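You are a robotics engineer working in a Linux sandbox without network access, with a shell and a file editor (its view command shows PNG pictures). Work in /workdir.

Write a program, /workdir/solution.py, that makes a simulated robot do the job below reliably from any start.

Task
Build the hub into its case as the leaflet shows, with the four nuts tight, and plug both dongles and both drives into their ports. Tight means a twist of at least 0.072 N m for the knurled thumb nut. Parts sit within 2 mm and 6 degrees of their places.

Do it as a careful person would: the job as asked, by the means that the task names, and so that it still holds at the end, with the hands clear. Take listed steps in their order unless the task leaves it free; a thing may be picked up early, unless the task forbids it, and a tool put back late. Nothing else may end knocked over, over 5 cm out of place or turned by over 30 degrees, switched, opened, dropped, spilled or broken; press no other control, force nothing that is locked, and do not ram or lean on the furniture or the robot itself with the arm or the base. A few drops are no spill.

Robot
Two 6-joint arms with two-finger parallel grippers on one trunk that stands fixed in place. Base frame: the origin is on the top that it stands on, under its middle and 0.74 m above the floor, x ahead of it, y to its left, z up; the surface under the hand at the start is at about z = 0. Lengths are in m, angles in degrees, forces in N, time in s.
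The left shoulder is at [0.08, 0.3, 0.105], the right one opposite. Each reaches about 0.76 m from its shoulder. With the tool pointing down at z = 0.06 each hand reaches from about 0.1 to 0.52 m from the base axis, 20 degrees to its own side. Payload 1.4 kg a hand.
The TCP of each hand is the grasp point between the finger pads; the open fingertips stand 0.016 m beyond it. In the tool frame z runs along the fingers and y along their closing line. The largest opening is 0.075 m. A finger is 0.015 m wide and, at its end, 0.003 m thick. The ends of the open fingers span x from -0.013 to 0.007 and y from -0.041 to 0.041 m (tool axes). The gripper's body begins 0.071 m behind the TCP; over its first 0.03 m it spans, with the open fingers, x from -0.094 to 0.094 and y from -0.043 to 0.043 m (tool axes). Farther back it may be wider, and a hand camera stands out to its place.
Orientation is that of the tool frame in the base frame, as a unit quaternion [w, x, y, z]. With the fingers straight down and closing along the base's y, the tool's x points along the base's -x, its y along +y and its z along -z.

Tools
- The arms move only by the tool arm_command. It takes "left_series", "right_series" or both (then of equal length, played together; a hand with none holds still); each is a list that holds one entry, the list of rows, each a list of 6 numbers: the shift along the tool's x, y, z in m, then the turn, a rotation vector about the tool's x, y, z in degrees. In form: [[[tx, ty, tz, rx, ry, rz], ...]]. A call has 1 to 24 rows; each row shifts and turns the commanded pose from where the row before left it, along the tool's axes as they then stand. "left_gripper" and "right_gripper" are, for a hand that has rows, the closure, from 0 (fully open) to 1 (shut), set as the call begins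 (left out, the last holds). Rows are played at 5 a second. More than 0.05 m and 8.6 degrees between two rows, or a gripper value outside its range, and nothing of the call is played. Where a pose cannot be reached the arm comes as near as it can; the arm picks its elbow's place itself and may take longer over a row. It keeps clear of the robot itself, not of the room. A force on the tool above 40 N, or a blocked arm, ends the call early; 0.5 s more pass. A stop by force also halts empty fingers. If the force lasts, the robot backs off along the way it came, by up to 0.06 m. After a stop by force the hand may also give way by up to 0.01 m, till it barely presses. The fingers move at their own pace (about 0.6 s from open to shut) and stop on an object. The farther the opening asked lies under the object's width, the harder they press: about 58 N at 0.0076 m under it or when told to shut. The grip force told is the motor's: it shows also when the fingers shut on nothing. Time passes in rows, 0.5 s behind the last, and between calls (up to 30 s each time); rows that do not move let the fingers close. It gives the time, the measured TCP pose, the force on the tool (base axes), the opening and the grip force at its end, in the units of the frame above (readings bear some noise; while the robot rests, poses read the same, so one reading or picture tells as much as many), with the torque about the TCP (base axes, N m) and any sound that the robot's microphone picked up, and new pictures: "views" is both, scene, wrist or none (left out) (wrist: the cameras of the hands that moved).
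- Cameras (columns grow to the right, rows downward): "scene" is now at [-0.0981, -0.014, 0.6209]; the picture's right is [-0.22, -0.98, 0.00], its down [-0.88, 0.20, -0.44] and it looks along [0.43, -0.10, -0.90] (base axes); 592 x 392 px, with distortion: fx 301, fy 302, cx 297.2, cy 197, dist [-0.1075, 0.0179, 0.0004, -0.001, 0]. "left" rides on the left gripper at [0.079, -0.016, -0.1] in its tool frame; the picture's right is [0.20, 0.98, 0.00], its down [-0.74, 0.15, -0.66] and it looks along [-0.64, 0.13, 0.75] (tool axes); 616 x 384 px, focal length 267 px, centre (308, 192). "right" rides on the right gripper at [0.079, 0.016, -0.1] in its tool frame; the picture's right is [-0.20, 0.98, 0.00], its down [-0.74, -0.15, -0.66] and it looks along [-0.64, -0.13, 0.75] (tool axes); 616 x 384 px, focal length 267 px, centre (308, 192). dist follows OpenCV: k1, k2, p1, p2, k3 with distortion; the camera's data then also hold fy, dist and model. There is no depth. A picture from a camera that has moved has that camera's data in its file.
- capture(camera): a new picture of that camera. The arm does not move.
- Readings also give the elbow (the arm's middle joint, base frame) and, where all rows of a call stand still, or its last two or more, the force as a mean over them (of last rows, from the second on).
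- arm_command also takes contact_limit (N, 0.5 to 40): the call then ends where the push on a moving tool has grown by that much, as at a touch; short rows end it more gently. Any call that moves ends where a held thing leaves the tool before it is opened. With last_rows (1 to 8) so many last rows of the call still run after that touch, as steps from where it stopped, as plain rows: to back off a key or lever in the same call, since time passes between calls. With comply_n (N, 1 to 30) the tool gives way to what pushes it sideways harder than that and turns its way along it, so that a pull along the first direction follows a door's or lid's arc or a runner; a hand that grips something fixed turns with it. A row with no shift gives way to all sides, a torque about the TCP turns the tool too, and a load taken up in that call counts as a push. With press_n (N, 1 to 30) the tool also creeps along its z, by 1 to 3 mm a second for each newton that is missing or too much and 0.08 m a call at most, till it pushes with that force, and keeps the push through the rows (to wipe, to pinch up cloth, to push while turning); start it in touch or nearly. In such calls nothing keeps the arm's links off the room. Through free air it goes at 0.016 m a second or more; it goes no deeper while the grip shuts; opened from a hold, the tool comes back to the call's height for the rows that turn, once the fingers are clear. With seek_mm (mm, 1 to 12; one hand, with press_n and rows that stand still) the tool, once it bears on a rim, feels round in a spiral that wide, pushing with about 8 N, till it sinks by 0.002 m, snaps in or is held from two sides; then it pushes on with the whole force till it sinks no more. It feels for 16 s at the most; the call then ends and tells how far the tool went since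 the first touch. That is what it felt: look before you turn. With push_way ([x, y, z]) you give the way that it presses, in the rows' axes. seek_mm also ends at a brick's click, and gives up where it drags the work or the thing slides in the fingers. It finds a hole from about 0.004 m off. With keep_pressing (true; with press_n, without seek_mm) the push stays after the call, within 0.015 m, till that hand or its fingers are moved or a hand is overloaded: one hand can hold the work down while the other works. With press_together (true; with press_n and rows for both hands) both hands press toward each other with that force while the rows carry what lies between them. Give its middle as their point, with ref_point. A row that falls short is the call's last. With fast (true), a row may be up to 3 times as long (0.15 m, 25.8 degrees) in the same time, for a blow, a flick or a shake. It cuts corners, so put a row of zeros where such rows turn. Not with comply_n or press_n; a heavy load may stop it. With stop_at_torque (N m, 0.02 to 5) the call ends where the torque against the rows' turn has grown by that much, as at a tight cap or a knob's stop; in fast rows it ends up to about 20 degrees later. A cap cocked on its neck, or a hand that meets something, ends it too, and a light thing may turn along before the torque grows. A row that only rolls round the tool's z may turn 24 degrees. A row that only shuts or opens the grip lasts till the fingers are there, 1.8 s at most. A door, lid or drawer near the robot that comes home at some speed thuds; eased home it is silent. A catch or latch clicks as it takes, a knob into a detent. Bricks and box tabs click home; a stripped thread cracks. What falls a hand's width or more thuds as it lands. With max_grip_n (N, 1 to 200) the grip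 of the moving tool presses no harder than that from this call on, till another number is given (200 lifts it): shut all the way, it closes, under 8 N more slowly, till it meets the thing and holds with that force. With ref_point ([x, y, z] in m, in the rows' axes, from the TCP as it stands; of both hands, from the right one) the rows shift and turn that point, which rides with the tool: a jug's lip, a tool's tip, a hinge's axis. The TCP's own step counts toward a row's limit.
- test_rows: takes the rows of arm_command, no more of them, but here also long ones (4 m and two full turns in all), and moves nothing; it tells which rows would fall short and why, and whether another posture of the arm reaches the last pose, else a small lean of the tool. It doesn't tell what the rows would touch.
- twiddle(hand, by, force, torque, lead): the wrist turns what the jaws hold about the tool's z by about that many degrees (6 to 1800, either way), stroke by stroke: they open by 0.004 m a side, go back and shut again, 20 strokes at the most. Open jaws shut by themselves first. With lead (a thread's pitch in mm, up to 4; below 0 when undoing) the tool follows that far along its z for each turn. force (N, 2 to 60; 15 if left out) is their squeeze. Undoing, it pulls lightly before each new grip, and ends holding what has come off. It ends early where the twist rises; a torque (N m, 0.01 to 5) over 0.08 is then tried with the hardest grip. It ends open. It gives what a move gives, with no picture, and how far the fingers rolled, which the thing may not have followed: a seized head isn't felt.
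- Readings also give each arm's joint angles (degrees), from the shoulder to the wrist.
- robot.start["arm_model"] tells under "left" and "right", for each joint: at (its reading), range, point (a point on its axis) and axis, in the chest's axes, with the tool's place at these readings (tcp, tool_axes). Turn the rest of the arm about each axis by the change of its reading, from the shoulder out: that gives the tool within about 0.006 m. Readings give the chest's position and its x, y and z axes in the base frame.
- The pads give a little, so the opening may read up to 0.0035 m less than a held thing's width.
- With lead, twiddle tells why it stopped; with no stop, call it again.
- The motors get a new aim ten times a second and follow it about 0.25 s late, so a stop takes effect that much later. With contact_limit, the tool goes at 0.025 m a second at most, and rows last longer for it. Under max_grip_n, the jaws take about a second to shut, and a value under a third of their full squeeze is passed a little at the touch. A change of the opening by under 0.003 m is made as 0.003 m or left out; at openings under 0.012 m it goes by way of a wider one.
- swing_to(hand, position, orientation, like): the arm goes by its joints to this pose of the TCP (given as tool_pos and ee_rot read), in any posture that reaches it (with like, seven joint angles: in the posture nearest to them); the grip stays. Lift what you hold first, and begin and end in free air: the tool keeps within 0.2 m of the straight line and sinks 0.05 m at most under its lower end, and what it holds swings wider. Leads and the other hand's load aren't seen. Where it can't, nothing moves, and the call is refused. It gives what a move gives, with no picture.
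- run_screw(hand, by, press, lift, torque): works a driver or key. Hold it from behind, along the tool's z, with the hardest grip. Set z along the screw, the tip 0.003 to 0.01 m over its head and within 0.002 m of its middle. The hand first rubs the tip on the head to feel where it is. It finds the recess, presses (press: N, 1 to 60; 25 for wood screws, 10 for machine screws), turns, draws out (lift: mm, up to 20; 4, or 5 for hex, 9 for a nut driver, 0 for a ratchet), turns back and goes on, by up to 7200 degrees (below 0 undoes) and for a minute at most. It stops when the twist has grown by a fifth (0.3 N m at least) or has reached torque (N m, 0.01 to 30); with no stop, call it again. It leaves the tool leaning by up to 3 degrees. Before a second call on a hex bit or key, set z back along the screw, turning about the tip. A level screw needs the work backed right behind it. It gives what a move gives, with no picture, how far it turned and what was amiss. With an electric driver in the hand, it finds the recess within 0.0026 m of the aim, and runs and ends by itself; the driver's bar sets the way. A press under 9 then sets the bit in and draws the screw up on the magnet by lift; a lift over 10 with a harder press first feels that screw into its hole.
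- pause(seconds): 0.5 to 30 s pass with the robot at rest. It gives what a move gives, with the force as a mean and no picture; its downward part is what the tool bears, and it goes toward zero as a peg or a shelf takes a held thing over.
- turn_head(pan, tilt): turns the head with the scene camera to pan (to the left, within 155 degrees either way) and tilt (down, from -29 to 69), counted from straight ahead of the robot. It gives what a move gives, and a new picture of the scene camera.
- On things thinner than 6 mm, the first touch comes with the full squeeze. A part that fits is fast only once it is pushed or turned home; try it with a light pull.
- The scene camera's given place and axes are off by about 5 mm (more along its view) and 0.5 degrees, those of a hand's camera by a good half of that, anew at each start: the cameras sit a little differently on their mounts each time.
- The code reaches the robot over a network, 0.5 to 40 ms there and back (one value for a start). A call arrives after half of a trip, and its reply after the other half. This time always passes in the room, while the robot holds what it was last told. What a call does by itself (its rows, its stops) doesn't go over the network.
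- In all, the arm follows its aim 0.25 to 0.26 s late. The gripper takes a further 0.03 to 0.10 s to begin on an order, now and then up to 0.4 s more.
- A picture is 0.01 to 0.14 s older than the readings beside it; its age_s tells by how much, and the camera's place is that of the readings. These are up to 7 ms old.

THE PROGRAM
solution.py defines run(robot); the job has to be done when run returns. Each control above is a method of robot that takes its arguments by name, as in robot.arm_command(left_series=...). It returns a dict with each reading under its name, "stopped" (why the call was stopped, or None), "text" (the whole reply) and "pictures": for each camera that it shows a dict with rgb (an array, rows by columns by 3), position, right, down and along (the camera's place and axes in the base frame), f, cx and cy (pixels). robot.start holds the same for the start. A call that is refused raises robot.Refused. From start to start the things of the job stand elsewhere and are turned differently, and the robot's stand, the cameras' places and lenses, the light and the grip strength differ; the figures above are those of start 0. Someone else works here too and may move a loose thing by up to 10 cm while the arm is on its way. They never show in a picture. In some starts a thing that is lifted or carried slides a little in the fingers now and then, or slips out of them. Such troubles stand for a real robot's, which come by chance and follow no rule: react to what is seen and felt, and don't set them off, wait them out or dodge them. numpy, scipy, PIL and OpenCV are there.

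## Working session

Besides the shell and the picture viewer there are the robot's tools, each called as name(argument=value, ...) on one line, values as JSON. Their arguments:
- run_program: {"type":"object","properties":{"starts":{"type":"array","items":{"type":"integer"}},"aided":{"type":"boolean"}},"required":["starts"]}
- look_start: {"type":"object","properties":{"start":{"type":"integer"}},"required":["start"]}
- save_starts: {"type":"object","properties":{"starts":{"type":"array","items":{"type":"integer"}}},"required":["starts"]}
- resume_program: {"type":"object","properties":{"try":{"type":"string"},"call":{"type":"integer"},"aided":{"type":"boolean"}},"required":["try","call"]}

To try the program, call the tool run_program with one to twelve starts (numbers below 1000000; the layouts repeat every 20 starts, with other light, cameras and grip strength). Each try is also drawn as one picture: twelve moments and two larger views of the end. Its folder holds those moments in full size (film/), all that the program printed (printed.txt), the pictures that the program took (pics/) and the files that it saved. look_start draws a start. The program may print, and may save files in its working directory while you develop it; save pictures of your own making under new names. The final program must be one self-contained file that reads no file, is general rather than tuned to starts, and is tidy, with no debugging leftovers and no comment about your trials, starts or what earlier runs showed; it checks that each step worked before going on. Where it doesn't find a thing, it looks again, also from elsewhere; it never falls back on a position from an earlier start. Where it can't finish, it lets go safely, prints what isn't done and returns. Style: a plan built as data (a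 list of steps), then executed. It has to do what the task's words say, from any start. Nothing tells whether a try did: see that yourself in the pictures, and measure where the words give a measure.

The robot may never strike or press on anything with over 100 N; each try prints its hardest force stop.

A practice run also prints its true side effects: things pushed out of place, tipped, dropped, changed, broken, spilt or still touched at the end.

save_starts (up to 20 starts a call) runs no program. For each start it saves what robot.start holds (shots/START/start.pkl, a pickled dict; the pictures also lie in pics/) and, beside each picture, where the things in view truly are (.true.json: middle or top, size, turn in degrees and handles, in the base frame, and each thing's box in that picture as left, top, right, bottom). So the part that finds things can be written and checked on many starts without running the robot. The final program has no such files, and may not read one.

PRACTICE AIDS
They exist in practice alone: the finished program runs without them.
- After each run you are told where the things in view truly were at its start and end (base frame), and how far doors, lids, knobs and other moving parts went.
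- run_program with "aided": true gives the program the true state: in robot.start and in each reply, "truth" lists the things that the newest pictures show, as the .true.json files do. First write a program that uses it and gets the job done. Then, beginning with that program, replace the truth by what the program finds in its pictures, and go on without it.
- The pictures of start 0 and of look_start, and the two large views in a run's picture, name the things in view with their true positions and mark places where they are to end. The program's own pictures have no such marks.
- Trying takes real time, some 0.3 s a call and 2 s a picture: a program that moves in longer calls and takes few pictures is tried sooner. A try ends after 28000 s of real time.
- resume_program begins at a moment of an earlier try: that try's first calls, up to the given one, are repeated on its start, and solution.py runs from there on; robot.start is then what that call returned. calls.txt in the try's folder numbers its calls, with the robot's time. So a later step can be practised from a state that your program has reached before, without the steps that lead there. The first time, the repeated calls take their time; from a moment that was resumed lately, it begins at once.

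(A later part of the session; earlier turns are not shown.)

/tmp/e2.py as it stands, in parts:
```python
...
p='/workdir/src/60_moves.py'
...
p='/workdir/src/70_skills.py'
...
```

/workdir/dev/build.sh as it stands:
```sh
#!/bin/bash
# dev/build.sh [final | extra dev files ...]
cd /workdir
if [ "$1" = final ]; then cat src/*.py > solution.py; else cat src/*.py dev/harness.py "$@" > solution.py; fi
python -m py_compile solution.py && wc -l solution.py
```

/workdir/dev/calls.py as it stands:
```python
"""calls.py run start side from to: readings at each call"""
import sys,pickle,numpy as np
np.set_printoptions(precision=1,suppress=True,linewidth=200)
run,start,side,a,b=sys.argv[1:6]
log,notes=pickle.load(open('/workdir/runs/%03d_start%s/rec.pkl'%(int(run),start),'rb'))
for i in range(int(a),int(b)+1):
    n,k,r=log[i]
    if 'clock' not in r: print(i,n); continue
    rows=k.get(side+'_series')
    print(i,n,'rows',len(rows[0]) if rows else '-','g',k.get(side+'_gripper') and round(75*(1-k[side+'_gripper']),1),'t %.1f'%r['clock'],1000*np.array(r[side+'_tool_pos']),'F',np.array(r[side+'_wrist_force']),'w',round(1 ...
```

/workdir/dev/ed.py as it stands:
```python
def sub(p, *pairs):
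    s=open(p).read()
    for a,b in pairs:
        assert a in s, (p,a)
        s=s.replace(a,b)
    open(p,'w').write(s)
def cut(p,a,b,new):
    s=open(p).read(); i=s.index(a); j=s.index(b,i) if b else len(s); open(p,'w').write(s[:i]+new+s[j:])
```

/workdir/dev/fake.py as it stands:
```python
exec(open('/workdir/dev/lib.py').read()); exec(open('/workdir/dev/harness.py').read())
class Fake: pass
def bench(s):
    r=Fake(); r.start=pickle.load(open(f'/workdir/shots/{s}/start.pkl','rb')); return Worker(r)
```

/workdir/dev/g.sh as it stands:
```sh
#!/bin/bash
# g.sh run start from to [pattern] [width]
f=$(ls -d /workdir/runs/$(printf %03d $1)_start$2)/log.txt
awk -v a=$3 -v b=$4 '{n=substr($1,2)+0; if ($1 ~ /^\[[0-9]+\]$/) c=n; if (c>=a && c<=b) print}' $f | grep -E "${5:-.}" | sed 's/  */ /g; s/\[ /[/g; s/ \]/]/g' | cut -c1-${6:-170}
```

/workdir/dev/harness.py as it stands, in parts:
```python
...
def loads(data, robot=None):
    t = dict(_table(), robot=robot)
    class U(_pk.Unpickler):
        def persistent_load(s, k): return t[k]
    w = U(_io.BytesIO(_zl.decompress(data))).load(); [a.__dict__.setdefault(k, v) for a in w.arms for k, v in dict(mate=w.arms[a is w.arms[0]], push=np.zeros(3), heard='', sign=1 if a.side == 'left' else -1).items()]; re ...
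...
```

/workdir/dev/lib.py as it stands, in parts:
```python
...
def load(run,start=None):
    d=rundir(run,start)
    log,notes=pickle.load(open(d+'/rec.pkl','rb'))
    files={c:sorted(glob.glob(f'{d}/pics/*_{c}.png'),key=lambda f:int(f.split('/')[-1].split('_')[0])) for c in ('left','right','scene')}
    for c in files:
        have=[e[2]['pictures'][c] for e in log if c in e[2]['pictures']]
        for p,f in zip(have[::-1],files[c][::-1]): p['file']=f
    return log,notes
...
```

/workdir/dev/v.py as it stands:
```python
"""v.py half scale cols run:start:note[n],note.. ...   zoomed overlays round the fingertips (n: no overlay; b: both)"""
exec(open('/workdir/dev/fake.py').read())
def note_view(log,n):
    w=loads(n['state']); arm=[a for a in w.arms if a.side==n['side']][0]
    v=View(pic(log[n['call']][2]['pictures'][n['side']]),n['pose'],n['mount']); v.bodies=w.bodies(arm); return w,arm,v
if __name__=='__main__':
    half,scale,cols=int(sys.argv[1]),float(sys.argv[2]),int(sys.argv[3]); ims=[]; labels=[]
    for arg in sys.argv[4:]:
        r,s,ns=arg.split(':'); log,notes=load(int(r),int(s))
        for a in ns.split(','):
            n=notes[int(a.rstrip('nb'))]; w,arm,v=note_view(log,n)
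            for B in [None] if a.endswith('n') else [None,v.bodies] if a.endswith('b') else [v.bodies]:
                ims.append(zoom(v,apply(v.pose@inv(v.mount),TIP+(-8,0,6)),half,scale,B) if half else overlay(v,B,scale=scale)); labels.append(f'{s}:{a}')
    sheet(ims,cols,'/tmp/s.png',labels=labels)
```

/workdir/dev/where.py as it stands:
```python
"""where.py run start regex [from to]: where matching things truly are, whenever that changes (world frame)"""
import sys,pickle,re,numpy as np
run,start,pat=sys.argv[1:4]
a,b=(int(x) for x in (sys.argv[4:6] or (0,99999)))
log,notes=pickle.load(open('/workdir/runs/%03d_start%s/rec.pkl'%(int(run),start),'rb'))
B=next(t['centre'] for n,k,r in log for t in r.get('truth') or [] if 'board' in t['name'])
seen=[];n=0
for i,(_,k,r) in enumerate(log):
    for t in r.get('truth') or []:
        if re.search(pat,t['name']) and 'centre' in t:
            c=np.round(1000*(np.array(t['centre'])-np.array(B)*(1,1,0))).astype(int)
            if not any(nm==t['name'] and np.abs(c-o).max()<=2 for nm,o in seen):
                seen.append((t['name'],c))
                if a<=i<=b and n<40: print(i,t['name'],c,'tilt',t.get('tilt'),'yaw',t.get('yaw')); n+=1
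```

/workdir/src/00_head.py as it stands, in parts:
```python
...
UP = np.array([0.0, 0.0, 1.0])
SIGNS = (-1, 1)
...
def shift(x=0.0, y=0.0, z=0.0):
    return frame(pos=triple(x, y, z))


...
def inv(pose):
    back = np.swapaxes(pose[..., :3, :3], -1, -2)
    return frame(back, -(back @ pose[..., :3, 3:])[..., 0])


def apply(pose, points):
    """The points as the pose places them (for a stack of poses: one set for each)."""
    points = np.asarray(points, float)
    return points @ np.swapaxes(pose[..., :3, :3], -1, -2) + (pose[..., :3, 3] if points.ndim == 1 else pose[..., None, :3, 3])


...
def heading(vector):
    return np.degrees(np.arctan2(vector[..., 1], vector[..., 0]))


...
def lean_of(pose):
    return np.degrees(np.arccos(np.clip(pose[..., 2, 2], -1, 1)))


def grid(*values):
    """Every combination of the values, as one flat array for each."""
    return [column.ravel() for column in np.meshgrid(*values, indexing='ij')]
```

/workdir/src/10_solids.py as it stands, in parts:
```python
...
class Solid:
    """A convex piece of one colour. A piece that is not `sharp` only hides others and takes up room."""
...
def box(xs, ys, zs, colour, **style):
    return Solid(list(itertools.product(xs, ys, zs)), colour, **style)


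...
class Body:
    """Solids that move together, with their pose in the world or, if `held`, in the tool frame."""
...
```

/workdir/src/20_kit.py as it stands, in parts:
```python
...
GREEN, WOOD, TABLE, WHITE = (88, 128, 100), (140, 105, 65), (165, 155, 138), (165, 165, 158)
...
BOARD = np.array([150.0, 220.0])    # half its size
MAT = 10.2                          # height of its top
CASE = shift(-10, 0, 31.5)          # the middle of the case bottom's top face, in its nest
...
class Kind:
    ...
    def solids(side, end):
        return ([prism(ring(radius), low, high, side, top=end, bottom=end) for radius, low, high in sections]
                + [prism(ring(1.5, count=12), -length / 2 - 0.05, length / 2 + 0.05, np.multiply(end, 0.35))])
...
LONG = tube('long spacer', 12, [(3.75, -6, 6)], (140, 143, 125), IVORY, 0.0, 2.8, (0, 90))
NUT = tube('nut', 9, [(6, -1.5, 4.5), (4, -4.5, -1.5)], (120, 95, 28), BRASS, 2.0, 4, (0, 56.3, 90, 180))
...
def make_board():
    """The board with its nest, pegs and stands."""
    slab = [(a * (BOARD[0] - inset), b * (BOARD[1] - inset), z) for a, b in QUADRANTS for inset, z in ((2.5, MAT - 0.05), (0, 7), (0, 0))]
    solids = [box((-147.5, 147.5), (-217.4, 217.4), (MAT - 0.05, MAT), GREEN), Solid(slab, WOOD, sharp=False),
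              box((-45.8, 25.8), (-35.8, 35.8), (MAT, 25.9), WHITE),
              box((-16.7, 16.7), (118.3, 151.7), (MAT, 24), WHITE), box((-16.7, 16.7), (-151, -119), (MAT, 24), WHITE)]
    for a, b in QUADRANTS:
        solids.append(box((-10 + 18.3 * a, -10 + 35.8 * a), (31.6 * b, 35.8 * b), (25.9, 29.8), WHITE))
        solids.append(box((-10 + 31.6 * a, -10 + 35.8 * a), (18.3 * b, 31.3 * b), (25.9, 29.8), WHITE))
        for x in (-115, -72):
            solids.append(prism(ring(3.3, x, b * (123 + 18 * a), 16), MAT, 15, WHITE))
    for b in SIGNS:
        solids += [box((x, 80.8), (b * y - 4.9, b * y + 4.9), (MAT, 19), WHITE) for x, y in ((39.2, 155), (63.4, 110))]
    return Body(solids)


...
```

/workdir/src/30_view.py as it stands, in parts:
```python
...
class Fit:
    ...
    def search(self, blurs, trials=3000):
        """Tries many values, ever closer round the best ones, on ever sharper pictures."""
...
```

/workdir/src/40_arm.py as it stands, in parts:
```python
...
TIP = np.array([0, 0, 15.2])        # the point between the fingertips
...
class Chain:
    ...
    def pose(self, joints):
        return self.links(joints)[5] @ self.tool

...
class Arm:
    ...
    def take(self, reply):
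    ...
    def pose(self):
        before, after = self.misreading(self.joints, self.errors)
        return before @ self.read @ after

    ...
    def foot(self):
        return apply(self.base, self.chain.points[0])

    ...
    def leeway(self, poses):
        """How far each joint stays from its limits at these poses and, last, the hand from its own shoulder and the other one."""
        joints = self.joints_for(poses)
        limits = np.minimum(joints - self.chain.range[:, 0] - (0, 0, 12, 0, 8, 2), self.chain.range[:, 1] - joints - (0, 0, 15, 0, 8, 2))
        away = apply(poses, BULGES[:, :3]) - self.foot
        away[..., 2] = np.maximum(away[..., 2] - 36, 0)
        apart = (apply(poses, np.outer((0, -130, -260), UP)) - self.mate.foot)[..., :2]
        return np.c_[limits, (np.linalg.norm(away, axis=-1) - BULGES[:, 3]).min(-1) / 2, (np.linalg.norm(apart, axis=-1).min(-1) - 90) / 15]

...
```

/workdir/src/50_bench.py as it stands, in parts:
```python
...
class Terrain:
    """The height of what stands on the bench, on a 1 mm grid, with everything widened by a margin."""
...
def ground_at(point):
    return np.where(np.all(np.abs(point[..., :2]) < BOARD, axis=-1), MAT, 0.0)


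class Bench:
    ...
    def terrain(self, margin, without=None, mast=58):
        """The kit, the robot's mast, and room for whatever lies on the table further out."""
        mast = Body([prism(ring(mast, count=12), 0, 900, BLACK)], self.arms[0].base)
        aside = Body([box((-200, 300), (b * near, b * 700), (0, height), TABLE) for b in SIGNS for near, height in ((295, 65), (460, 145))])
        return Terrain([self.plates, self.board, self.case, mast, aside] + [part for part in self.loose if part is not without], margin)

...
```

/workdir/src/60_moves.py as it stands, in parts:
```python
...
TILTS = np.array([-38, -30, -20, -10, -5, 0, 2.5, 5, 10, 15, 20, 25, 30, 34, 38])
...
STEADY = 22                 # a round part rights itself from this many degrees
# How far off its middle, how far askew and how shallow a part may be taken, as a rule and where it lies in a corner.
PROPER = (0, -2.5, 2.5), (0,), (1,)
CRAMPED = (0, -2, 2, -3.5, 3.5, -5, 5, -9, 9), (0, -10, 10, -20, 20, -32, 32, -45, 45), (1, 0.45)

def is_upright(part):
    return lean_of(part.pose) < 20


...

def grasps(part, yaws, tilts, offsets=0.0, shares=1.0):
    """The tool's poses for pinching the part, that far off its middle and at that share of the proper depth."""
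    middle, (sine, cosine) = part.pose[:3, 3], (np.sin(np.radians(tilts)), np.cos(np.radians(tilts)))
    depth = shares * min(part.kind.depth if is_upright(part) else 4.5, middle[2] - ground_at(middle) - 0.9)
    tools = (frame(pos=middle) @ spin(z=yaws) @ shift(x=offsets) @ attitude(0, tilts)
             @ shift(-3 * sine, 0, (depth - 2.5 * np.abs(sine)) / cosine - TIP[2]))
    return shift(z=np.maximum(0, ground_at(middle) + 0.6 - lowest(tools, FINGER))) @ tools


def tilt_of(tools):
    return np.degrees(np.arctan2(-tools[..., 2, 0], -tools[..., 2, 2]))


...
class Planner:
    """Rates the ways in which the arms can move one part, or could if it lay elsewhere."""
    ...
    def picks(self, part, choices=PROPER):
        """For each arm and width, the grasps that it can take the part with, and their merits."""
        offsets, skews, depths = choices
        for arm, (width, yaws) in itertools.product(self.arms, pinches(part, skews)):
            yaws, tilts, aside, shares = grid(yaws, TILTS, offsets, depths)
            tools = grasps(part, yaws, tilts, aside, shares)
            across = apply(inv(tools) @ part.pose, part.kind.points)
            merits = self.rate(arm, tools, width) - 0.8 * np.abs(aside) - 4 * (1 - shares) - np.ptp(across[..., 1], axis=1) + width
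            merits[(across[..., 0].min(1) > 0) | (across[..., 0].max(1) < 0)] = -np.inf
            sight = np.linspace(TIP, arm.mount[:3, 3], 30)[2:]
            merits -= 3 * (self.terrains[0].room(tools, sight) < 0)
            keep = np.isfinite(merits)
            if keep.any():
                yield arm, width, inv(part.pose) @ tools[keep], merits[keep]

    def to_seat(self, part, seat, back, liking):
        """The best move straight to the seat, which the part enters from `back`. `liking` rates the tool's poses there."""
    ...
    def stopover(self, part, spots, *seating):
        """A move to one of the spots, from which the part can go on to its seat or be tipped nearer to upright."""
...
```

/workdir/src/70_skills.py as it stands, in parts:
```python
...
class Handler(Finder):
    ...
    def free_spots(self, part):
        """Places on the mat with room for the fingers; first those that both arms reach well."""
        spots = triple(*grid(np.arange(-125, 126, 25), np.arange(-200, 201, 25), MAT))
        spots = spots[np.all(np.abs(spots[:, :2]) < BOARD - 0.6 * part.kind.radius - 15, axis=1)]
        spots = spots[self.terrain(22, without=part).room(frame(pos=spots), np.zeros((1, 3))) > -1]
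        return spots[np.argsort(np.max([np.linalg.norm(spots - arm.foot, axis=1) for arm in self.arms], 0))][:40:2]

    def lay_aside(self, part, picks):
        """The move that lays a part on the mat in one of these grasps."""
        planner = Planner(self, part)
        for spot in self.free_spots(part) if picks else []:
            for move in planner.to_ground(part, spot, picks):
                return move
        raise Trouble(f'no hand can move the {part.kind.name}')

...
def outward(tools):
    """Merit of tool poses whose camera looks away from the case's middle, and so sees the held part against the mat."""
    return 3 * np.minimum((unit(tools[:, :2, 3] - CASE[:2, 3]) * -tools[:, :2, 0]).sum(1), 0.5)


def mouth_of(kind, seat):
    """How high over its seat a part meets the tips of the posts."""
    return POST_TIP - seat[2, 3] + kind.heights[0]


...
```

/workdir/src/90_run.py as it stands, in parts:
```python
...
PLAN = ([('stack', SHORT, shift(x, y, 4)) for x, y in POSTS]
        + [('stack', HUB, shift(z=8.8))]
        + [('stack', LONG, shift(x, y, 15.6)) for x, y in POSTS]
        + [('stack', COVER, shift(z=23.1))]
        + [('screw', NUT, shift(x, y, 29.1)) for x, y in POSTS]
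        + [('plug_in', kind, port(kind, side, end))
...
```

```bash
cd /workdir; python dev/calls.py 32 23 left 1049 1057; python - <<'E'
import pickle,numpy as np
log,notes=pickle.load(open('/workdir/runs/032_start23/rec.pkl','rb'))
B=next(t['centre'] for n,k,r in log for t in r.get('truth') or [] if 'board' in t['name'])
for i in list(range(1051,1060))+[1240]:
    print(i,[(t['name'][:7],tuple(np.round(1000*(np.array(t['centre'])-np.array(B)*(1,1,0))).astype(int).tolist()),t['tilt'],t['yaw']) for t in log[i][2].get('truth') or [] if t['name'] in('short dongle',)])
print(log[1054][2]['text'][:900])
log,notes=pickle.load(open('/workdir/runs/029_start21/rec.pkl','rb'))
E
grep -n 'slipped' runs/029_start21/log.txt | cut -c1-200; grep -B6 -m1 'left the tool' runs/029_start21/log.txt | cut -c1-200
```

```text
1049 arm_command rows 9 g None t 1984.9 [432.2  50.7  37.5] F [ 0.   1.3 -0.6] w 22.6 0.2 
1050 arm_command rows 9 g None t 1987.3 [433.7  49.2  39.9] F [-0.5  1.2  0.3] w 22.6 0.1 
1051 arm_command rows 1 g 5.8 t 1988.2 [433.7  49.2  40. ] F [ 0.2  0.  -0.2] w 13.8 46.6 
1052 arm_command rows 3 g None t 1989.4 [433.9  49.9  38.5] F [ 0.6 -0.6  0.7] w 13.8 46.5 
1053 capture
1054 arm_command rows 6 g None t 1991.5 [433.3  50.9  49.9] F [-0.7 -0.2 -1.6] w 14.8 0.2 
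1055 arm_command rows 4 g None t 1992.9 [432.8  50.7  49.5] F [ 0.3  1.3 -0.6] w 13.8 45.9 
1056 arm_command rows 1 g 21.8 t 1993.8 [432.8  50.7  49.5] F [-0.2 -0.4  0.1] w 21.8 0.1 
1057 arm_command rows 3 g None t 1994.9 [432.6  50.8  64.7] F [-0.1 -0.4 -1.5] w 21.8 0.0 
1051 [('short d', (77, 109, 24), 89, -91.0), ('short d', (75, -110, 23), 90, -90.0)]
1052 [('short d', (77, 109, 23), 89, -91.0), ('short d', (75, -110, 23), 90, -90.0)]
1053 [('short d', (77, 109, 23), 89, -91.0), ('short d', (75, -110, 23), 90, -90.0)]
1054 [('short d', (76, 110, 34), 88, -90.0), ('short d', (75, -110, 23), 90, -90.0)]
1055 [('short d', (76, 110, 33), 88, -90.0), ('short d', (75, -110, 23), 90, -90.0)]
1056 [('short d', (76, 110, 23), 90, -90.0), ('short d', (75, -110, 23), 90, -90.0)]
1057 [('short d', (76, 110, 23), 90, -90.0), ('short d', (75, -110, 23), 90, -90.0)]
1058 [('short d', (76, 110, 23), 90, -90.0), ('short d', (75, -110, 23), 90, -90.0)]
1059 [('short d', (76, 110, 23), 90, -90.0), ('short d', (75, -110, 23), 90, -90.0)]
1240 [('short d', (76, 110, 23), 90, -90.0), ('short d', (-24, 35, 44), 90, 179.0)]
clock: 1991.5
left_tool_pos: [0.4333, 0.0509, 0.0499]
left_ee_rot: [0.334, -0.05, 0.941, -0.012]
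left_wrist_force: [-0.7, -0.2, -1.6]
left_wrist_torque: [-0.04, -0.06, 0.0]
left_grip_width: 0.0148
left_finger_force: 0.2
left_joint angles: [39.2, 20.5, 0.0, 102.3, 25.3, 114.0, 38.3]
left_elbow: [0.1471, 0.229, 0.3519]
right_tool_pos: [0.2462, -0.4663, 0.1906]
right_ee_rot: [0.201, 0.32, 0.922, -0.084]
right_wrist_force: [-0.5, -0.3, 0.9]
right_wrist_torque: [-0.01, 0.06, 0.03]
right_grip_width: 0.0187
right_finger_force: 0.1
right_joint angles: [-41.0, -16.6, 0.0, 104.6, 66.9, 90.4, -2.8]
right_elbow: [0.0182, -0.2641, 0.358]
left joints allow a turn about the tool's z of: [160.0, -80.0]
chest position: [-0.0001, 0.0001, 0.1049]
chest axes: [[1.0, 0.0, 0.0], [0.0, 1.0, 0.0], [0.0, 0.0, 1.0]]
head pan, tilt: [-8.2, 55.4]
487:[805]   TROUBLE in pick : the nut has slipped out of the fingers
488:[805] RETRY the nut has slipped out of the fingers
[792]   pick nut right [  34.52 -225.71    6.  ] lean 90.0 yaw,tilt [-87.44   0.  ] -> [-125.   -75.    16.2] [120.   0.] merit -31.98
[796]     look right note 226 placed share 0.9 n 152 [ 0.78  0.57  0.58 -0.04 -0.02  0.07] [0. 0. 0. 0. 0. 0.]
[796]     locate nut note 227 share 0.76 n 77 [  34.57 -225.53    6.  ] [ 0.06  0.   -0.18  0.   -5.14 -0.  ]
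[802]     grip 8 9.0 4.2
[804]     look right note 228 placed share 0.94 n 96 [-0.54  2.6  -2.26  0.63  0.09 -0.25] [0. 0. 0. 0. 0. 0.]
[804]     load note 229 share 0.24 n 46 [ 0.55  0.   17.22] [0. 0. 0. 0. 0. 0.]
[805]    ! arm_command stopped in row 6 (right hand): the held thing left the tool; the commanded pose is now the measured one ['stopped in row 6 (right hand): the held thing left the tool; the comman
```

```bash
cd /workdir; ls dev; cat > dev/lay.py <<'E'
"""lay.py : loose parts of each layout as the first search found them, from the step-0 checkpoints"""
exec(open('/workdir/dev/fake.py').read())
import glob,re
def states():
    out={}
    for f in sorted(glob.glob('/workdir/runs/0[23]*_start*/state_0_*.bin')):
        s=int(re.search(r'start(\d+)',f).group(1))
        try: w=loads(open(f,'rb').read())
        except Exception as e: continue
        if sum(p.kind in (LONG,NUT) for p in w.loose)==8: out[s%20]=(f,w)
    return out
if __name__=='__main__':
    for k,(f,w) in sorted(states().items()):
        print(k,f[14:26],'feet',w.arms[0].foot[:2].round(),' '.join('%s(%.0f,%.0f)%s'%(p.kind.name[0],*p.pose[:2,3],'' if lean_of(p.pose)<20 else '@%.0f'%lean_of(p.pose)) for p in w.loose if p.kind in (LONG,NUT)))
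E
OMP_NUM_THREADS=1 python dev/lay.py
```

```text
armfit.py
ba.py
base.py
bias.py
build.sh
calls.py
cap.py
conf.py
crops.py
ed.py
edge.py
edge2.py
fake.py
g.sh
good.py
harness.py
held.py
kin.py
kitfit.py
lib.py
pk.py
plugfit.py
push.py
rec.py
resume.sh
sheet.py
susp.py
tr.py
v.py
where.py
x_app.py
x_capture.py
x_push.py
x_selfcol.py
x_stiff.py
x_survey.py
x_truthfind.py
0 027_start0/s feet [-260.  255.] l(-156,78)@90 l(-157,10) l(-61,-59) l(-136,-153) n(120,117) n(107,188) n(14,46) n(49,-15)
1 029_start21/ feet [-308.  202.] l(-178,-34) l(-168,-99) n(-23,-85) n(35,-226)@90 n(-43,97) l(-91,-181) l(-131,-73) n(127,-78)
2 032_start22/ feet [-261.  348.] l(-70,15) l(-155,-163) l(-141,-93) n(49,6) n(117,87) n(118,215) l(-175,135) n(142,-109)
3 032_start23/ feet [-314.  352.] l(-94,30) n(44,28) n(18,-53) l(-189,-175) n(157,-163)@90 l(-210,-3) l(-128,73) n(-5,100)
4 029_start24/ feet [-302.  250.] l(-160,-92) l(-122,-39) l(-189,-122) n(45,-8) n(14,-84) n(-31,208) l(-187,176) n(119,204)
5 029_start25/ feet [-252.  253.] l(-185,-34) l(-70,-15) n(-41,-124) n(-35,-92) l(-187,-171) l(-147,168) n(-3,-176) n(91,-241)@180
6 032_start26/ feet [-306.  248.] l(-214,-38) n(118,20) n(39,84) n(132,66) l(-172,160) l(-207,131) l(-73,-139) n(129,-29)
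7 032_start27/ feet [-306.  301.] l(-99,-68) l(-82,-24) l(-179,78) l(-138,-128) n(65,46) n(35,8) n(8,43) n(80,212)
8 029_start28/ feet [-263.  208.] l(-189,-113) n(28,52) n(116,178) l(-113,-162) n(120,-213) n(-28,176) l(-79,96) l(-110,11)
9 032_start29/ feet [-314.  353.] l(-199,71) l(-135,-19) l(-49,171) n(-7,231)@56 n(36,242)@180 n(89,-198) l(-191,-179) n(133,-26)
11 032_start31/ feet [-217.  356.] l(-156,149)@90 l(-154,-124) l(-146,-21) l(-145,109) n(-38,-131) n(-9,-79) n(-28,-177) n(135,-192)
12 032_start32/ feet [-214.  252.] l(-181,-113) l(-113,41) l(-129,-72) n(121,-12) n(-43,-49) n(-5,-63) l(-207,-162) n(-40,82)
13 032_start33/ feet [-307.  398.] l(-104,2) n(92,255)@90 n(50,67) l(-160,91) l(-108,56) n(-41,-163) n(68,-58) l(-206,-153)
16 030_start36/ feet [-257.  350.] l(-156,-32)@90 l(-159,-128) l(-114,38) l(-184,-104) n(52,1) n(88,-189) n(-41,144) n(146,-42)
19 032_start39/ feet [-313.  202.] l(-71,-81) l(-65,-126) n(54,55) n(47,-63) l(-197,87) l(-117,181) n(-35,80) n(40,226)@90
```

```bash
cd /workdir; cp -r src old/src_032; cat dev/edge.py | head -30; python - <<'E'
exec(open('/workdir/dev/ed.py').read())
sub('src/60_moves.py',
("""PROPER = (0, -2.5, 2.5), (0,), (1,)
CRAMPED = (0, -2, 2, -3.5, 3.5, -5, 5, -9, 9), (0, -10, 10, -20, 20, -32, 32, -45, 45), (1, 0.45)""",
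"""PROPER = (0, -2.5, 2.5), (0,), (0, 1.6)
CRAMPED = (0, -2, 2, -3.5, 3.5, -5, 5, -9, 9), (0, -10, 10, -20, 20, -32, 32, -45, 45), (0, 1.6, 3)"""),
("# How far off its middle, how far askew and how shallow a part","# How far off its middle, how far askew and how much higher up a part"),
("offsets=0.0, shares=1.0):","offsets=0.0, raises=0.0):"),
("that far off its middle and at that share of the proper depth.","that far off its middle and that much above the proper depth."),
("depth = shares * min(part.kind.depth if is_upright(part) else 4.5, middle[2] - ground_at(middle) - 0.9)","depth = min(part.kind.depth if is_upright(part) else 4.5, middle[2] - ground_at(middle) - 0.9) - raises"),
("offsets, skews, depths = choices","offsets, skews, raises = choices"),
("yaws, tilts, aside, shares = grid(yaws, TILTS, offsets, depths)","yaws, tilts, aside, higher = grid(yaws, TILTS, offsets, raises)"),
("tools = grasps(part, yaws, tilts, aside, shares)","tools = grasps(part, yaws, tilts, aside, higher)"),
("- 4 * (1 - shares) -","- 3 * higher -"))
sub('src/40_arm.py',("(np.linalg.norm(apart, axis=-1).min(-1) - 90) / 15]","(np.linalg.norm(apart, axis=-1).min(-1) - 125) / 10]"))
E
dev/build.sh; cat > dev/plans.py <<'E'
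"""plans.py : the first move for each awkward loose part of each layout"""
exec(open('/workdir/dev/lay.py').read().rsplit("\nif __"+"name__",1)[0])
import time
S=states()
for k in [int(a) for a in sys.argv[1:]] or sorted(S):
    f,w=S[k]
    for p in list(w.loose):
        if p.kind is LONG:
            t=time.time(); seat=PLAN[5][2]; seating=CASE@seat,(mouth_of(LONG,seat)+4)*UP,lambda arm, tools: outward(tools) - 0.08 * np.abs(tilt_of(tools) - 12)
            P=Planner(w,p); m=P.to_seat(p,*seating); how='direct'
            if not m: m=P.stopover(p,w.free_spots(p),*seating); how='stopover'
            if not m:
                try: m=w.lay_aside(p,list(P.picks(p,CRAMPED))); how='dislodge'
                except Trouble: how='NONE'
            if m:
                T=p.pose@m.grasp
                if how!='direct' or m.merit<-7: print(k,p.pose[:3,3],how,m.arm.side,'yaw %.0f tilt %.0f tip z %.1f'%(heading(-T[:3,0]),tilt_of(T),apply(T,TIP)[2]),'part in tool',inv(m.grasp)[:3,3],'merit %.1f'%m.merit,'%.1fs'%(time.time()-t))
            else: print(k,p.pose[:3,3],how)
E
OMP_NUM_THREADS=1 python dev/plans.py
```

```text
exec(open('/workdir/dev/fake.py').read())
rng=np.random.default_rng(int(sys.argv[2]))
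for s in map(int,sys.argv[1].split(',')):
    w=bench(s); base=list(w.loose); out=[]
    for i in range(int(sys.argv[3])):
        kind=(NUT,LONG)[i%3==2]; side=('far','far','left','right','near')[rng.integers(5)]; rest=rng.choice(len(kind.rests),p=(.1,.1,.6,.2) if kind is NUT else (.2,.8))
        pose=shift(0,0,kind.heights[rest])@spin(z=rng.uniform(0,360))@spin(x=kind.rests[rest]); pts=apply(pose,kind.points); g=rng.uniform(0,1.5)
        xy={'far':(150-pts[:,0].min()+g,rng.uniform(-210,210)),'near':(-150-pts[:,0].max()-g,rng.uniform(-190,190)),'left':(rng.uniform(-140,140),220-pts[:,1].min()+g),'right':(rng.uniform(-140,140),-220-pts[:,1].max()-g)}[side]
        part=Part(kind,shift(*xy)@pose); w.loose=base+[part]; pl=Planner(w,part); t=time.time()
        r='ok' if list(pl.picks(part)) else 'skew' if list(pl.picks(part,CRAMPED)) else 'NONE'
        out.append(r)
        if r=='NONE': print(s,kind.name,side,kind.rests[rest],part.pose[:2,3].round(),'axis yaw %.0f'%heading(part.pose[:3,2]),'%.1fs'%(time.time()-t))
    print(s,{r:out.count(r) for r in set(out)})
1789 solution.py
0 [-155.84   78.09    3.75] stopover left yaw -2 tilt 30 tip z 3.6 part in tool [-0.29 -0.   15.24] merit -31.2 4.1s
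2 [-154.61 -162.81    6.05] dislodge right yaw 120 tilt -38 tip z 11.7 part in tool [ 2.09 -0.   24.04] merit -16.5 2.5s
11 [-156.39  148.64    3.75] stopover left yaw -179 tilt 10 tip z 1.8 part in tool [ 3.04  0.   12.64] merit -31.1 3.9s
11 [-154.16 -123.79    6.05] dislodge right yaw 150 tilt -20 tip z 10.3 part in tool [ 3.67 -0.   21.01] merit -13.7 2.0s
13 [-159.77   90.79    6.05] direct right yaw -0 tilt 10 tip z 6.6 part in tool [ 0.52 -0.   15.64] merit -7.3 0.6s
13 [-205.85 -152.88    6.05] direct right yaw 30 tilt -30 tip z 8.0 part in tool [-3.67 -0.   15.39] merit -7.9 0.1s
16 [-155.78  -32.48    3.75] stopover right yaw 180 tilt -5 tip z 1.1 part in tool [ 2.23  0.   12.78] merit -31.4 4.1s
```

```bash
cd /workdir; python - <<'E'
exec(open('/workdir/dev/ed.py').read())
sub('src/60_moves.py',(", (0, 1.6, 3)",", (0, 1.6)"))
sub('src/20_kit.py',
("""    solids = [box((-147.5, 147.5), (-217.4, 217.4), (MAT - 0.05, MAT), GREEN), Solid(slab, WOOD, sharp=False),
""","""    solids = [Solid(slab, WOOD, sharp=False), box((-147.5, 147.5), (-217.4, 217.4), (MAT - 0.05, MAT), GREEN),
"""),
('"""The board with its nest, pegs and stands."""','"""The board with its nest, pegs and stands; first the slab, whose edge is bevelled."""'))
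sub('src/50_bench.py',
("""        return Terrain([self.plates, self.board, self.case, mast, aside] + [part for part in self.loose if part is not without], margin)""",
"""        board = Body([box(*np.outer(BOARD, SIGNS), (0, 8), WOOD)] + self.board.solids[1:])
        return Terrain([self.plates, board, self.case, mast, aside] + [part for part in self.loose if part is not without], margin)"""))
E
sed -i "s/        if sum(p.kind in (LONG,NUT)/        w.board=make_board()\n        if sum(p.kind in (LONG,NUT)/" dev/lay.py; dev/build.sh; OMP_NUM_THREADS=1 python dev/plans.py 0 2 11 16
```

```text
1790 solution.py
0 [-155.84   78.09    3.75] stopover left yaw -2 tilt 20 tip z 2.7 part in tool [-1.11 -0.   14.52] merit -31.2 4.6s
2 [-154.61 -162.81    6.05] direct right yaw -0 tilt -10 tip z 6.6 part in tool [-2.98 -0.   15.21] merit -11.2 0.1s
11 [-156.39  148.64    3.75] stopover left yaw -179 tilt 10 tip z 1.8 part in tool [ 3.04  0.   12.64] merit -31.1 3.9s
11 [-154.16 -123.79    6.05] direct right yaw 135 tilt -30 tip z 9.7 part in tool [-1.5  -0.   18.49] merit -14.6 0.1s
16 [-155.78  -32.48    3.75] stopover right yaw 180 tilt -5 tip z 1.1 part in tool [ 2.23  0.   12.78] merit -31.4 4.2s
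```

```bash
cd /workdir; cat > /tmp/t.py <<'E'
exec(open('/workdir/dev/lay.py').read().rsplit("\nif __"+"name__",1)[0])
f,w=states()[11]
part=min((p for p in w.loose if p.kind is LONG),key=lambda p:p.pose[1,3]); print(part.pose[:3,3],[a.foot for a in w.arms])
P=Planner(w,part)
for name,ch in (('proper',PROPER),('cramped',CRAMPED)):
    for arm,width,holds,merits in P.picks(part,ch):
        o=np.argsort(-merits)[:14]; T=part.pose@holds[o]
        print(name,arm.side,len(merits),[(round(float(heading(-t[:3,0]))),round(float(tilt_of(t))),round(float(apply(t,TIP)[2]),1),round(float(m),1)) for t,m in zip(T,merits[o])])
arm=w.arms[1]
for yaw in (-15,0,15,150,165,180,195):
    for tilt in (-38,-30,-20,-10,0,10):
        T=grasps(part,np.array([yaw]),np.array([tilt]),np.array([0.]))
        L=np.minimum(arm.leeway(T),arm.leeway(shift(z=6)@T))[0]
        if L.min()>-6: print(yaw,tilt,L.round(0))
E
OMP_NUM_THREADS=1 python /tmp/t.py; grep -h 'pick long\|RETRY' runs/032_start31/log.txt runs/029_start31/log.txt runs/031_start11/log.txt| cut -c1-140 | head; sed -n 1,25p dev/x_selfcol.py
```

```text
[-154.16 -123.79    6.05] [array([-217.45,  355.88,   64.2 ]), array([-209.19, -244.07,   64.2 ])]
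proper right 3 [(135, -30, 9.7, -10.1), (0, -10, 8.2, -12.2), (0, -5, 7.9, -12.4)]
cramped right 9 [(0, -10, 6.6, -8.2), (0, -10, 8.2, -9.0), (135, -30, 9.7, -10.1), (150, -20, 8.9, -10.4), (0, -10, 8.2, -11.7), (0, -5, 7.9, -12.0), (0, -20, 8.9, -12.7), (15, -10, 8.2, -13.1), (135, -20, 8.9, -13.8)]
-15 -38 [150.  95.  21.  26.  55.  84.  -0.  36.]
-15 -30 [146.  87.  18.  28.  58.  78.   1.  36.]
-15 -20 [140.  76.  15.  30.  63.  70.   2.  36.]
-15 -10 [132.  67.  13.  30.  70.  61.  -0.  36.]
-15 0 [122.  60.  12.  30.  78.  50.  -3.  36.]
-15 10 [109.  56.  11.  29.  72.  37.  -6.  34.]
0 -38 [141. 100.  27.  23.  59.  90.   4.  36.]
0 -30 [139.  92.  23.  26.  61.  85.   6.  36.]
0 -20 [134.  81.  19.  29.  65.  79.   8.  36.]
0 -10 [128.  72.  16.  31.  71.  71.   5.  36.]
0 0 [120.  63.  13.  32.  78.  63.   0.  36.]
0 10 [109.  56.  11.  31.  73.  52.  -4.  35.]
15 -38 [133. 101.  31.  20.  63.  96.   8.  36.]
15 -30 [131.  96.  28.  24.  65.  92.  10.  35.]
15 -20 [128.  85.  23.  28.  68.  87.   9.  35.]
15 -10 [123.  75.  19.  31.  72.  82.   3.  35.]
15 0 [117.  65.  14.  33.  78.  75.  -1.  36.]
15 10 [108.  56.  11.  34.  75.  66.  -3.  36.]
150 -38 [60. 96. 23. 25. 61. 84. -2. 28.]
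150 -30 [64. 88. 20. 27. 64. 79. -1. 29.]
150 -20 [69. 77. 17. 29. 69. 72.  0. 31.]
150 -10 [77. 68. 14. 31. 75. 63. -2. 33.]
150 0 [86. 61. 12. 31. 77. 53. -4. 36.]
[107] RETRY the short spacer has slipped out of the fingers
[280] RETRY the short spacer is not to be found
[386] RETRY the short spacer is not to be found
[494] RETRY the short spacer is not to be found
[607] RETRY the short spacer is not to be found
[710] RETRY the short spacer is not to be found
[819] RETRY the short spacer is not to be found
[928] RETRY the short spacer is not to be found
[217]   pick long spacer right [-145.83  -21.08   16.25] lean 0.0 yaw,tilt [75.  0.] -> [-33.4 -23.4  47.1] [165.   0.] merit -1.57
[238]   pick long spacer right [-144.41  109.31   16.25] lean 0.0 yaw,tilt [90. 10.] -> [-33.4  23.4  47.1] [90. 10.] merit -2.06
def dev_run(robot):
    import re
    self = Worker(robot); rng = np.random.default_rng(int(abs(robot.start['left_tool_pos'][0]) * 1e4)); data = []
    for arm in self.arms:
        s = 1 if arm.side == 'left' else -1; C = arm.chain
        def make(p): return shift(*p[:3]) @ attitude(p[3], p[4]) @ frame(pos=-TIP)
        def ok(p):
            j = C.solve(make(p)); return np.minimum(j - C.range[:, 0] - (0, 0, 12, 0, 8, 0), C.range[:, 1] - j - (0, 0, 15, 0, 8, 0)).min() > 3 and 0 < p[2] < 200 and abs(p[4]) < 42 and 60 < p[0] < 330 and -120 < s * p[1] < 400
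        for trial in range(220):
            while True:
                p = rng.uniform((180, -50, 0, -150, -40), (320, 350, 130, 150, 40)) * (1, s, 1, 1, 1)
                if ok(p) and np.hypot(p[0] - 80, p[1] - s * 300) > 190: break
            target = np.array([80, s * 300]) if trial % 2 else np.array([0, s * rng.uniform(-50, 100)])
            P = [p]; drift = rng.normal(size=5) * (4, 4, 3, 4, 2); drift[:2] += 9 * unit(target - p[:2])
            for k in range(23):
                q = P[-1] + drift
                if not ok(q): break
                P.append(q)
            T = np.array([make(p) for p in P]); J = C.solve(T)
            mid = C.pose(arm.joints + np.outer([0.25, 0.5, 0.75], J[0] - arm.joints)); T = np.concatenate([mid, T])[:24]
            prev = np.concatenate([arm.read[None], T[:-1]]); rows = twist_of(inv(prev) @ T) * (0.001, 0.001, 0.001, 1, 1, 1)
            try: r = robot._r.test_rows(**{arm.side + '_series': [rows.tolist()]})
            except robot.Refused as e: say('refused', e); continue
            data.append((arm.side, T, r['text']))
    _pk.dump(data, open('selfcol.pkl', 'wb'))
```

```bash
cd /workdir; python - <<'E'
exec(open('/workdir/dev/ed.py').read())
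sub('src/60_moves.py',("PROPER = (0, -2.5, 2.5), (0,), (0, 1.6)","PROPER = (0, -2, 2, -3.5, 3.5), (0,), (0,)"))
sub('src/50_bench.py',
("""Body([box(*np.outer(BOARD, SIGNS), (0, 8), WOOD)] + self.board.solids[1:])""",
"""Body([box(*np.outer(BOARD - inset, SIGNS), (0, top), WOOD) for inset, top in ((0, 8), (1.5, 9.5))] + self.board.solids[1:])"""))
E
dev/build.sh; OMP_NUM_THREADS=1 python dev/plans.py 0 2 11 13 16; OMP_NUM_THREADS=1 python /tmp/t.py | head -3
```

```text
1790 solution.py
0 [-155.84   78.09    3.75] stopover left yaw -2 tilt 34 tip z 4.0 part in tool [-0.81 -0.   16.02] merit -28.0 4.6s
2 [-154.61 -162.81    6.05] direct right yaw -0 tilt -10 tip z 6.6 part in tool [-3.97 -0.   15.03] merit -12.2 0.1s
11 [-156.39  148.64    3.75] stopover left yaw -179 tilt 10 tip z 1.8 part in tool [ 4.02  0.   12.46] merit -27.9 3.5s
11 [-154.16 -123.79    6.05] dislodge right yaw -0 tilt -10 tip z 8.2 part in tool [-3.97 -0.   16.66] merit -9.3 1.6s
13 [-205.85 -152.88    6.05] direct right yaw -30 tilt -20 tip z 7.3 part in tool [-1.03  0.   16.11] merit -8.6 0.1s
16 [-155.78  -32.48    3.75] stopover right yaw 180 tilt -5 tip z 1.1 part in tool [ 3.23  0.   12.86] merit -28.2 4.2s
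[-154.16 -123.79    6.05] [array([-217.45,  355.88,   64.2 ]), array([-209.19, -244.07,   64.2 ])]
cramped right 8 [(0, -10, 8.2, -9.0), (135, -30, 9.7, -10.1), (150, -20, 8.9, -10.4), (0, -10, 8.2, -11.7), (0, -5, 7.9, -12.0), (0, -20, 8.9, -12.7), (15, -10, 8.2, -13.1), (135, -20, 8.9, -13.8)]
-15 -38 [150.  95.  21.  26.  55.  84.  -0.  36.]
```

```bash
cd /workdir; cat > /tmp/t.py <<'E'
exec(open('/workdir/dev/fake.py').read())
import re,glob
for run,s in ((33,31),(32,36),(32,29),(29,29),(29,31),(29,33),(32,23),(30,33),(30,36)):
    log,notes=load(run,s); seen=0
    for i,(n,k,r) in enumerate(log):
        keys=[key for key in r if 'reach' in key]
        if not keys or 'clock' not in r: continue
        txt=keys[0]+str(r[keys[0]]); side='left' if 'left' in keys[0] else 'right'
        note=[x for x in notes if x['call']<i][-1]; w=loads(note['state']); arm=w.arms[side=='right']
        arm.take(r); L=arm.leeway(arm.pose[None])[0]
        rows=np.array(k[side+'_series'][0]); seen+=1
        if seen<4: print(run,s,i,side,re.sub(r'.*\(row ','',txt)[:60],'of',len(rows),'tip',apply(arm.pose,TIP).round(),'yaw %.0f tilt %.0f'%(heading(-arm.pose[:3,0]),tilt_of(arm.pose)),L.round())
E
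OMP_NUM_THREADS=1 python /tmp/t.py; grep -h ' down ' runs/03[02]_start*/log.txt | sed 's/\[ */[/g' | awk '{print $5}' | tr -d ']' | sort -n | awk '{a[NR]=$1} END {print NR, a[1],a[2],a[3],a[4],a[5],a[6],a[int(NR*.1)],a[int(NR/2)],a[NR]}'
```

```text
33 31 50 right 8: the arm would meet the robot's body; short by 0.002 m and of 22 tip [-100. -130.   35.] yaw 75 tilt 4 [120.  67.  23.  32.  76.  94.   2.  38.]
32 36 62 right 15: the arm would meet the robot's body; short by 0.001 m an of 24 tip [-146.  -82.   54.] yaw 61 tilt 24 [120.  60.  21.  41.  78. 106.   0.  33.]
32 36 63 right 1: the arm would meet the robot's body; short by 0.005 m and of 4 tip [-146.  -82.   54.] yaw 61 tilt 24 [120.  60.  21.  41.  78. 106.   0.  33.]
32 36 64 right 3: the arm would meet the robot's body; short by 0.001 m and of 12 tip [-146.  -82.   54.] yaw 61 tilt 24 [120.  60.  21.  41.  78. 106.   0.  33.]
32 29 221 right 17: joint 6 at its end (1 is at the shoulder); short by 0.00 of 17 tip [ -76. -144.   99.] yaw 108 tilt 16 [144.  86.  52.  13.  60.  -1.  58.  43.]
32 29 223 right 10: joint 6 at its end (1 is at the shoulder); short by 0.00 of 11 tip [-114. -207.   81.] yaw 105 tilt 0 [142.  82.  44.  15.  78.  -2.  30.  47.]
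32 29 229 right 16: joint 6 at its end (1 is at the shoulder); short by 0.00 of 17 tip [-51. -92. 108.] yaw 118 tilt 17 [152.  84.  51.  19.  56.  -1.  74.  40.]
29 29 1104 left 10: the arm would meet the other arm; short by 0.002 m and 3 of 14 tip [-133.  -93.   95.] yaw -172 tilt -31 [ 87.  68.  29.   5.  48.  29. 162.   2.]
29 29 1221 left 11: the arm would meet the other arm; short by 0.006 m and 1 of 14 tip [-129. -119.   88.] yaw -180 tilt -30 [ 88.  65.  26.   8.  50.  20. 171.   1.]
29 31 262 left 19: the arm would meet the other arm; short by 0.008 m and 0 of 23 tip [-118. -106.   40.] yaw 1 tilt 32 [ 86.  71.  38.  11.  47.  33. 162.   1.]
29 31 265 left 3: the arm would meet the other arm; short by 0.011 m and 1. of 7 tip [-121. -110.   62.] yaw 1 tilt 32 [ 86.  69.  30.   4.  47.  33. 165.   1.]
29 31 268 left 4: the arm would meet the other arm; short by 0.001 m and 4. of 24 tip [-122. -109.   71.] yaw -8 tilt 33 [ 86.  69.  29.   4.  47.  41. 165.   1.]
29 33 80 left 16: the arm would meet the other arm; short by 0.003 m and 4 of 24 tip [-188. -127.   43.] yaw -100 tilt 20 [ 91.  64.  27.  29.  73. 101. 167.   2.]
30 33 1122 right 1: joint 6 at its end (1 is at the shoulder); short by 0.003 of 1 tip [13. 24. 58.] yaw -90 tilt 0 [144.  95.  72.  19.  78.  -0. 109.  37.]
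30 36 331 right 5: joint 6 at its end (1 is at the shoulder); short by 0.004 of 6 tip [-33. -23.  66.] yaw -75 tilt 14 [128. 102.  63.  12.  65.  -1.  75.  25.]
30 36 808 right 1: joint 6 at its end (1 is at the shoulder); short by 0.003 of 1 tip [-33.  24.  58.] yaw -75 tilt 0 [129. 103.  62.  20.  77.  -0.  89.  27.]
168 -16.45 -11.53 -6.52 -4.95 -4.89 -4.76 -2.83 -1.22 0.21
```

```bash
cd /workdir; for f in runs/0{29,30,32}_start*/log.txt; do awk -v f=$f '/STEP/{st=$4" "$5" "$6} / down /{l=$0; gsub(/\[ */,"[",l); gsub(/ *\]/,"",l); split(l,a," +"); z=a[5]+0; if (z<-3.2) {want=1; line=l}} /confirm/{if(want){print substr(f,6,11),st,line,"|",$0; want=0}}' $f; done | sed 's/  */ /g' | cut -c1-170
```

```text
029_start21 stack long spacer [327 down [0.75 -0.15 -5.74 [0.5 0.1 2.4 | [331] confirm 0.73 30 [ 0.01 -0.15 -0.11]
029_start39 stack long spacer [298 down [-0.12 -0.36 -3.45 [1.1 0.21 1.2 | [302] confirm 0.76 22 [-0.05 0.3 -0.17]
030_start23 stack hub [0. [219 down [0.33 -1.11 -4.28 [-0.1 0.6 0.9 | [223] confirm 0.48 414 [-0.16 0.22 0.21]
030_start29 stack short spacer [178 down [-1.6 -0.2 -3.3 [0.8 -0.1 1. | [182] confirm 0.88 29 [ 0.03 -0.03 0.22]
030_start32 stack short spacer [170 down [0.4 0.13 -4.02 [0. 0. 2.7 | [174] confirm 0.9 38 [ 0. -0.01 0.17]
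030_start36 stack short spacer [272 down [-0.82 -0.32 -16.45 [2.11 1.49 7.8 | [276] confirm 0.81 29 [-0. 0.02 0.28]
030_start36 stack long spacer [401 down [-0.05 -0.8 -11.53 [0.51 1.6 7.4 | [405] confirm 0.57 37 [-0.1 0.02 0.63]
030_start36 stack long spacer [495 down [0.29 0.39 -6.52 [2.12 3.49 6.6 | [499] confirm 0.68 31 [ 0.18 -0.24 0.15]
030_start39 stack short spacer [165 down [-0.05 -0.35 -3.84 [-0.8 0.29 1.1 | [169] confirm 0.91 30 [0.12 0.11 0.23]
032_start22 stack long spacer [360 down [-0.84 -0.15 -4.76 [0.71 -2. 3.8 | [364] confirm 0.86 33 [0.01 0.15 3.32]
032_start32 stack long spacer [307 down [3.16 1.34 -3.78 [1.1 -0.8 4.2 | [311] confirm 0.1 18 [0. 0. 0.]
032_start33 stack long spacer [330 down [0.11 -0.36 -4.89 [1.7 -0.31 3.4 | [334] confirm 0.19 24 [0. 0. 0.]
032_start36 stack long spacer [369 down [-0.36 0.06 -3.42 [-0. -0.8 1.6 | [373] confirm 0.79 11 [ 0.09 -0.16 -0.12]
032_start36 stack long spacer [512 down [-1.54 -0.73 -4.95 [1.31 1.79 2.2 | [516] confirm 0.72 26 [ 0.22 -0.3 -0.38]
```

```bash
cd /workdir; dev/g.sh 32 32 285 311 . 150 | grep -v 'stops so far' | grep -v '] look '; python dev/tr.py 32 32 290 306 | cut -c1-150;  python dev/where.py 32 32 'long spacer' 290 320
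```

```text
[285] load note 103 share 0.06 n 14 [-2.96 -0.03 8.98] [0. 0. 0. 0. 0. -0.]
[289] approached [-0.07 -0.8 0.6] trim [-6.91 -1.33 -2.64]
[289] peck 1.05 0.0
[290] pecked [-1.1 -0.1 1.64] [3.89 -2.31 6.6]
[291] load note 105 share 0.0 n 14 [-2.96 -0.03 8.98] [0. 0. 0. 0. 0. -0.]
[291] blocked [-0.85 -0.37 0.49] [-0.4 0.89 -0.02]
[291] load note 106 share 0.06 n 15 [-3. -0.03 8.79] [0. 0. 0. 0. 0. -0.]
[293] load note 108 share 0.06 n 15 [-3. -0.03 8.79] [0. 0. 0. 0. 0. -0.]
[297] approached [-0.95 -0.35 -0.95] trim [-10.79 -2.61 -1.07]
[297] peck -1.05 0.0
[298] pecked [-0.18 0.16 1.41] [4.2 -0.42 4.6]
[299] load note 110 share 0.06 n 15 [-3. -0.03 8.79] [0. 0. 0. 0. 0. -0.]
[299] blocked [-0.57 -0.32 0.63] [-0.42 0.8 0.03]
[299] load note 111 share 0.25 n 33 [-3.06 -0.03 8.47] [0. 0. 0. 0. 0. -0.]
[301] load note 113 share 0.32 n 16 [-0.29 -0.07 11.44] [-0.57 1.95 -3.52 -2.12 -0.57 0.]
[305] approached [1.28 0.16 -1.43] trim [-2.69 -1.81 -1.55]
[305] peck 0.53 0.91
[306] pecked [1.83 1.69 6.44] [0.69 -2. 2.2]
[307] down [3.16 1.34 -3.78] [1.1 -0.8 4.2]
[308] grip 14.1 14.1 0.0
[311] locate long spacer note 115 share 0.1 n 18 [-33.74 22.99 47.1] [0. 0. 0. 0. 0. 0.]
[311] confirm 0.1 18 [0. 0. 0.]
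291 105 long spacer est [-32.93  23.25  65.56] lean 1.6 | true-est [-0.07 -0.25 -6.56] (13, -88.0) board [0.271, 0.045]
291 106 long spacer est [-32.93  23.25  65.75] lean 1.6 | true-est [-0.07 -0.25 -6.75] (13, -88.0) board [0.271, 0.045]
293 108 long spacer est [-32.61  22.91  67.18] lean 1.6 | true-est [-0.39  0.09 -6.18] (13, -88.0) board [0.271, 0.045]
299 110 long spacer est [-33.23  23.1   65.42] lean 2.8 | true-est [ 0.23 -0.1  -7.42] (11, -88.0) board [0.271, 0.045]
299 111 long spacer est [-33.23  23.1   65.75] lean 2.8 | true-est [ 0.23 -0.1  -7.75] (11, -88.0) board [0.271, 0.045]
301 113 long spacer est [-31.02  23.58  63.01] lean 0.6 | true-est [-1.98 -0.58 -4.01] (11, -89.0) board [0.271, 0.045]
303 long spacer [-43  22  67] tilt 11 yaw -90.0
304 long spacer [-39  20  69] tilt 11 yaw -90.0
306 long spacer [-39  21  56] tilt 12 yaw -90.0
307 long spacer [-40  21  48] tilt 12 yaw -90.0
308 long spacer [-64  32  13] tilt 90 yaw 115.0
```

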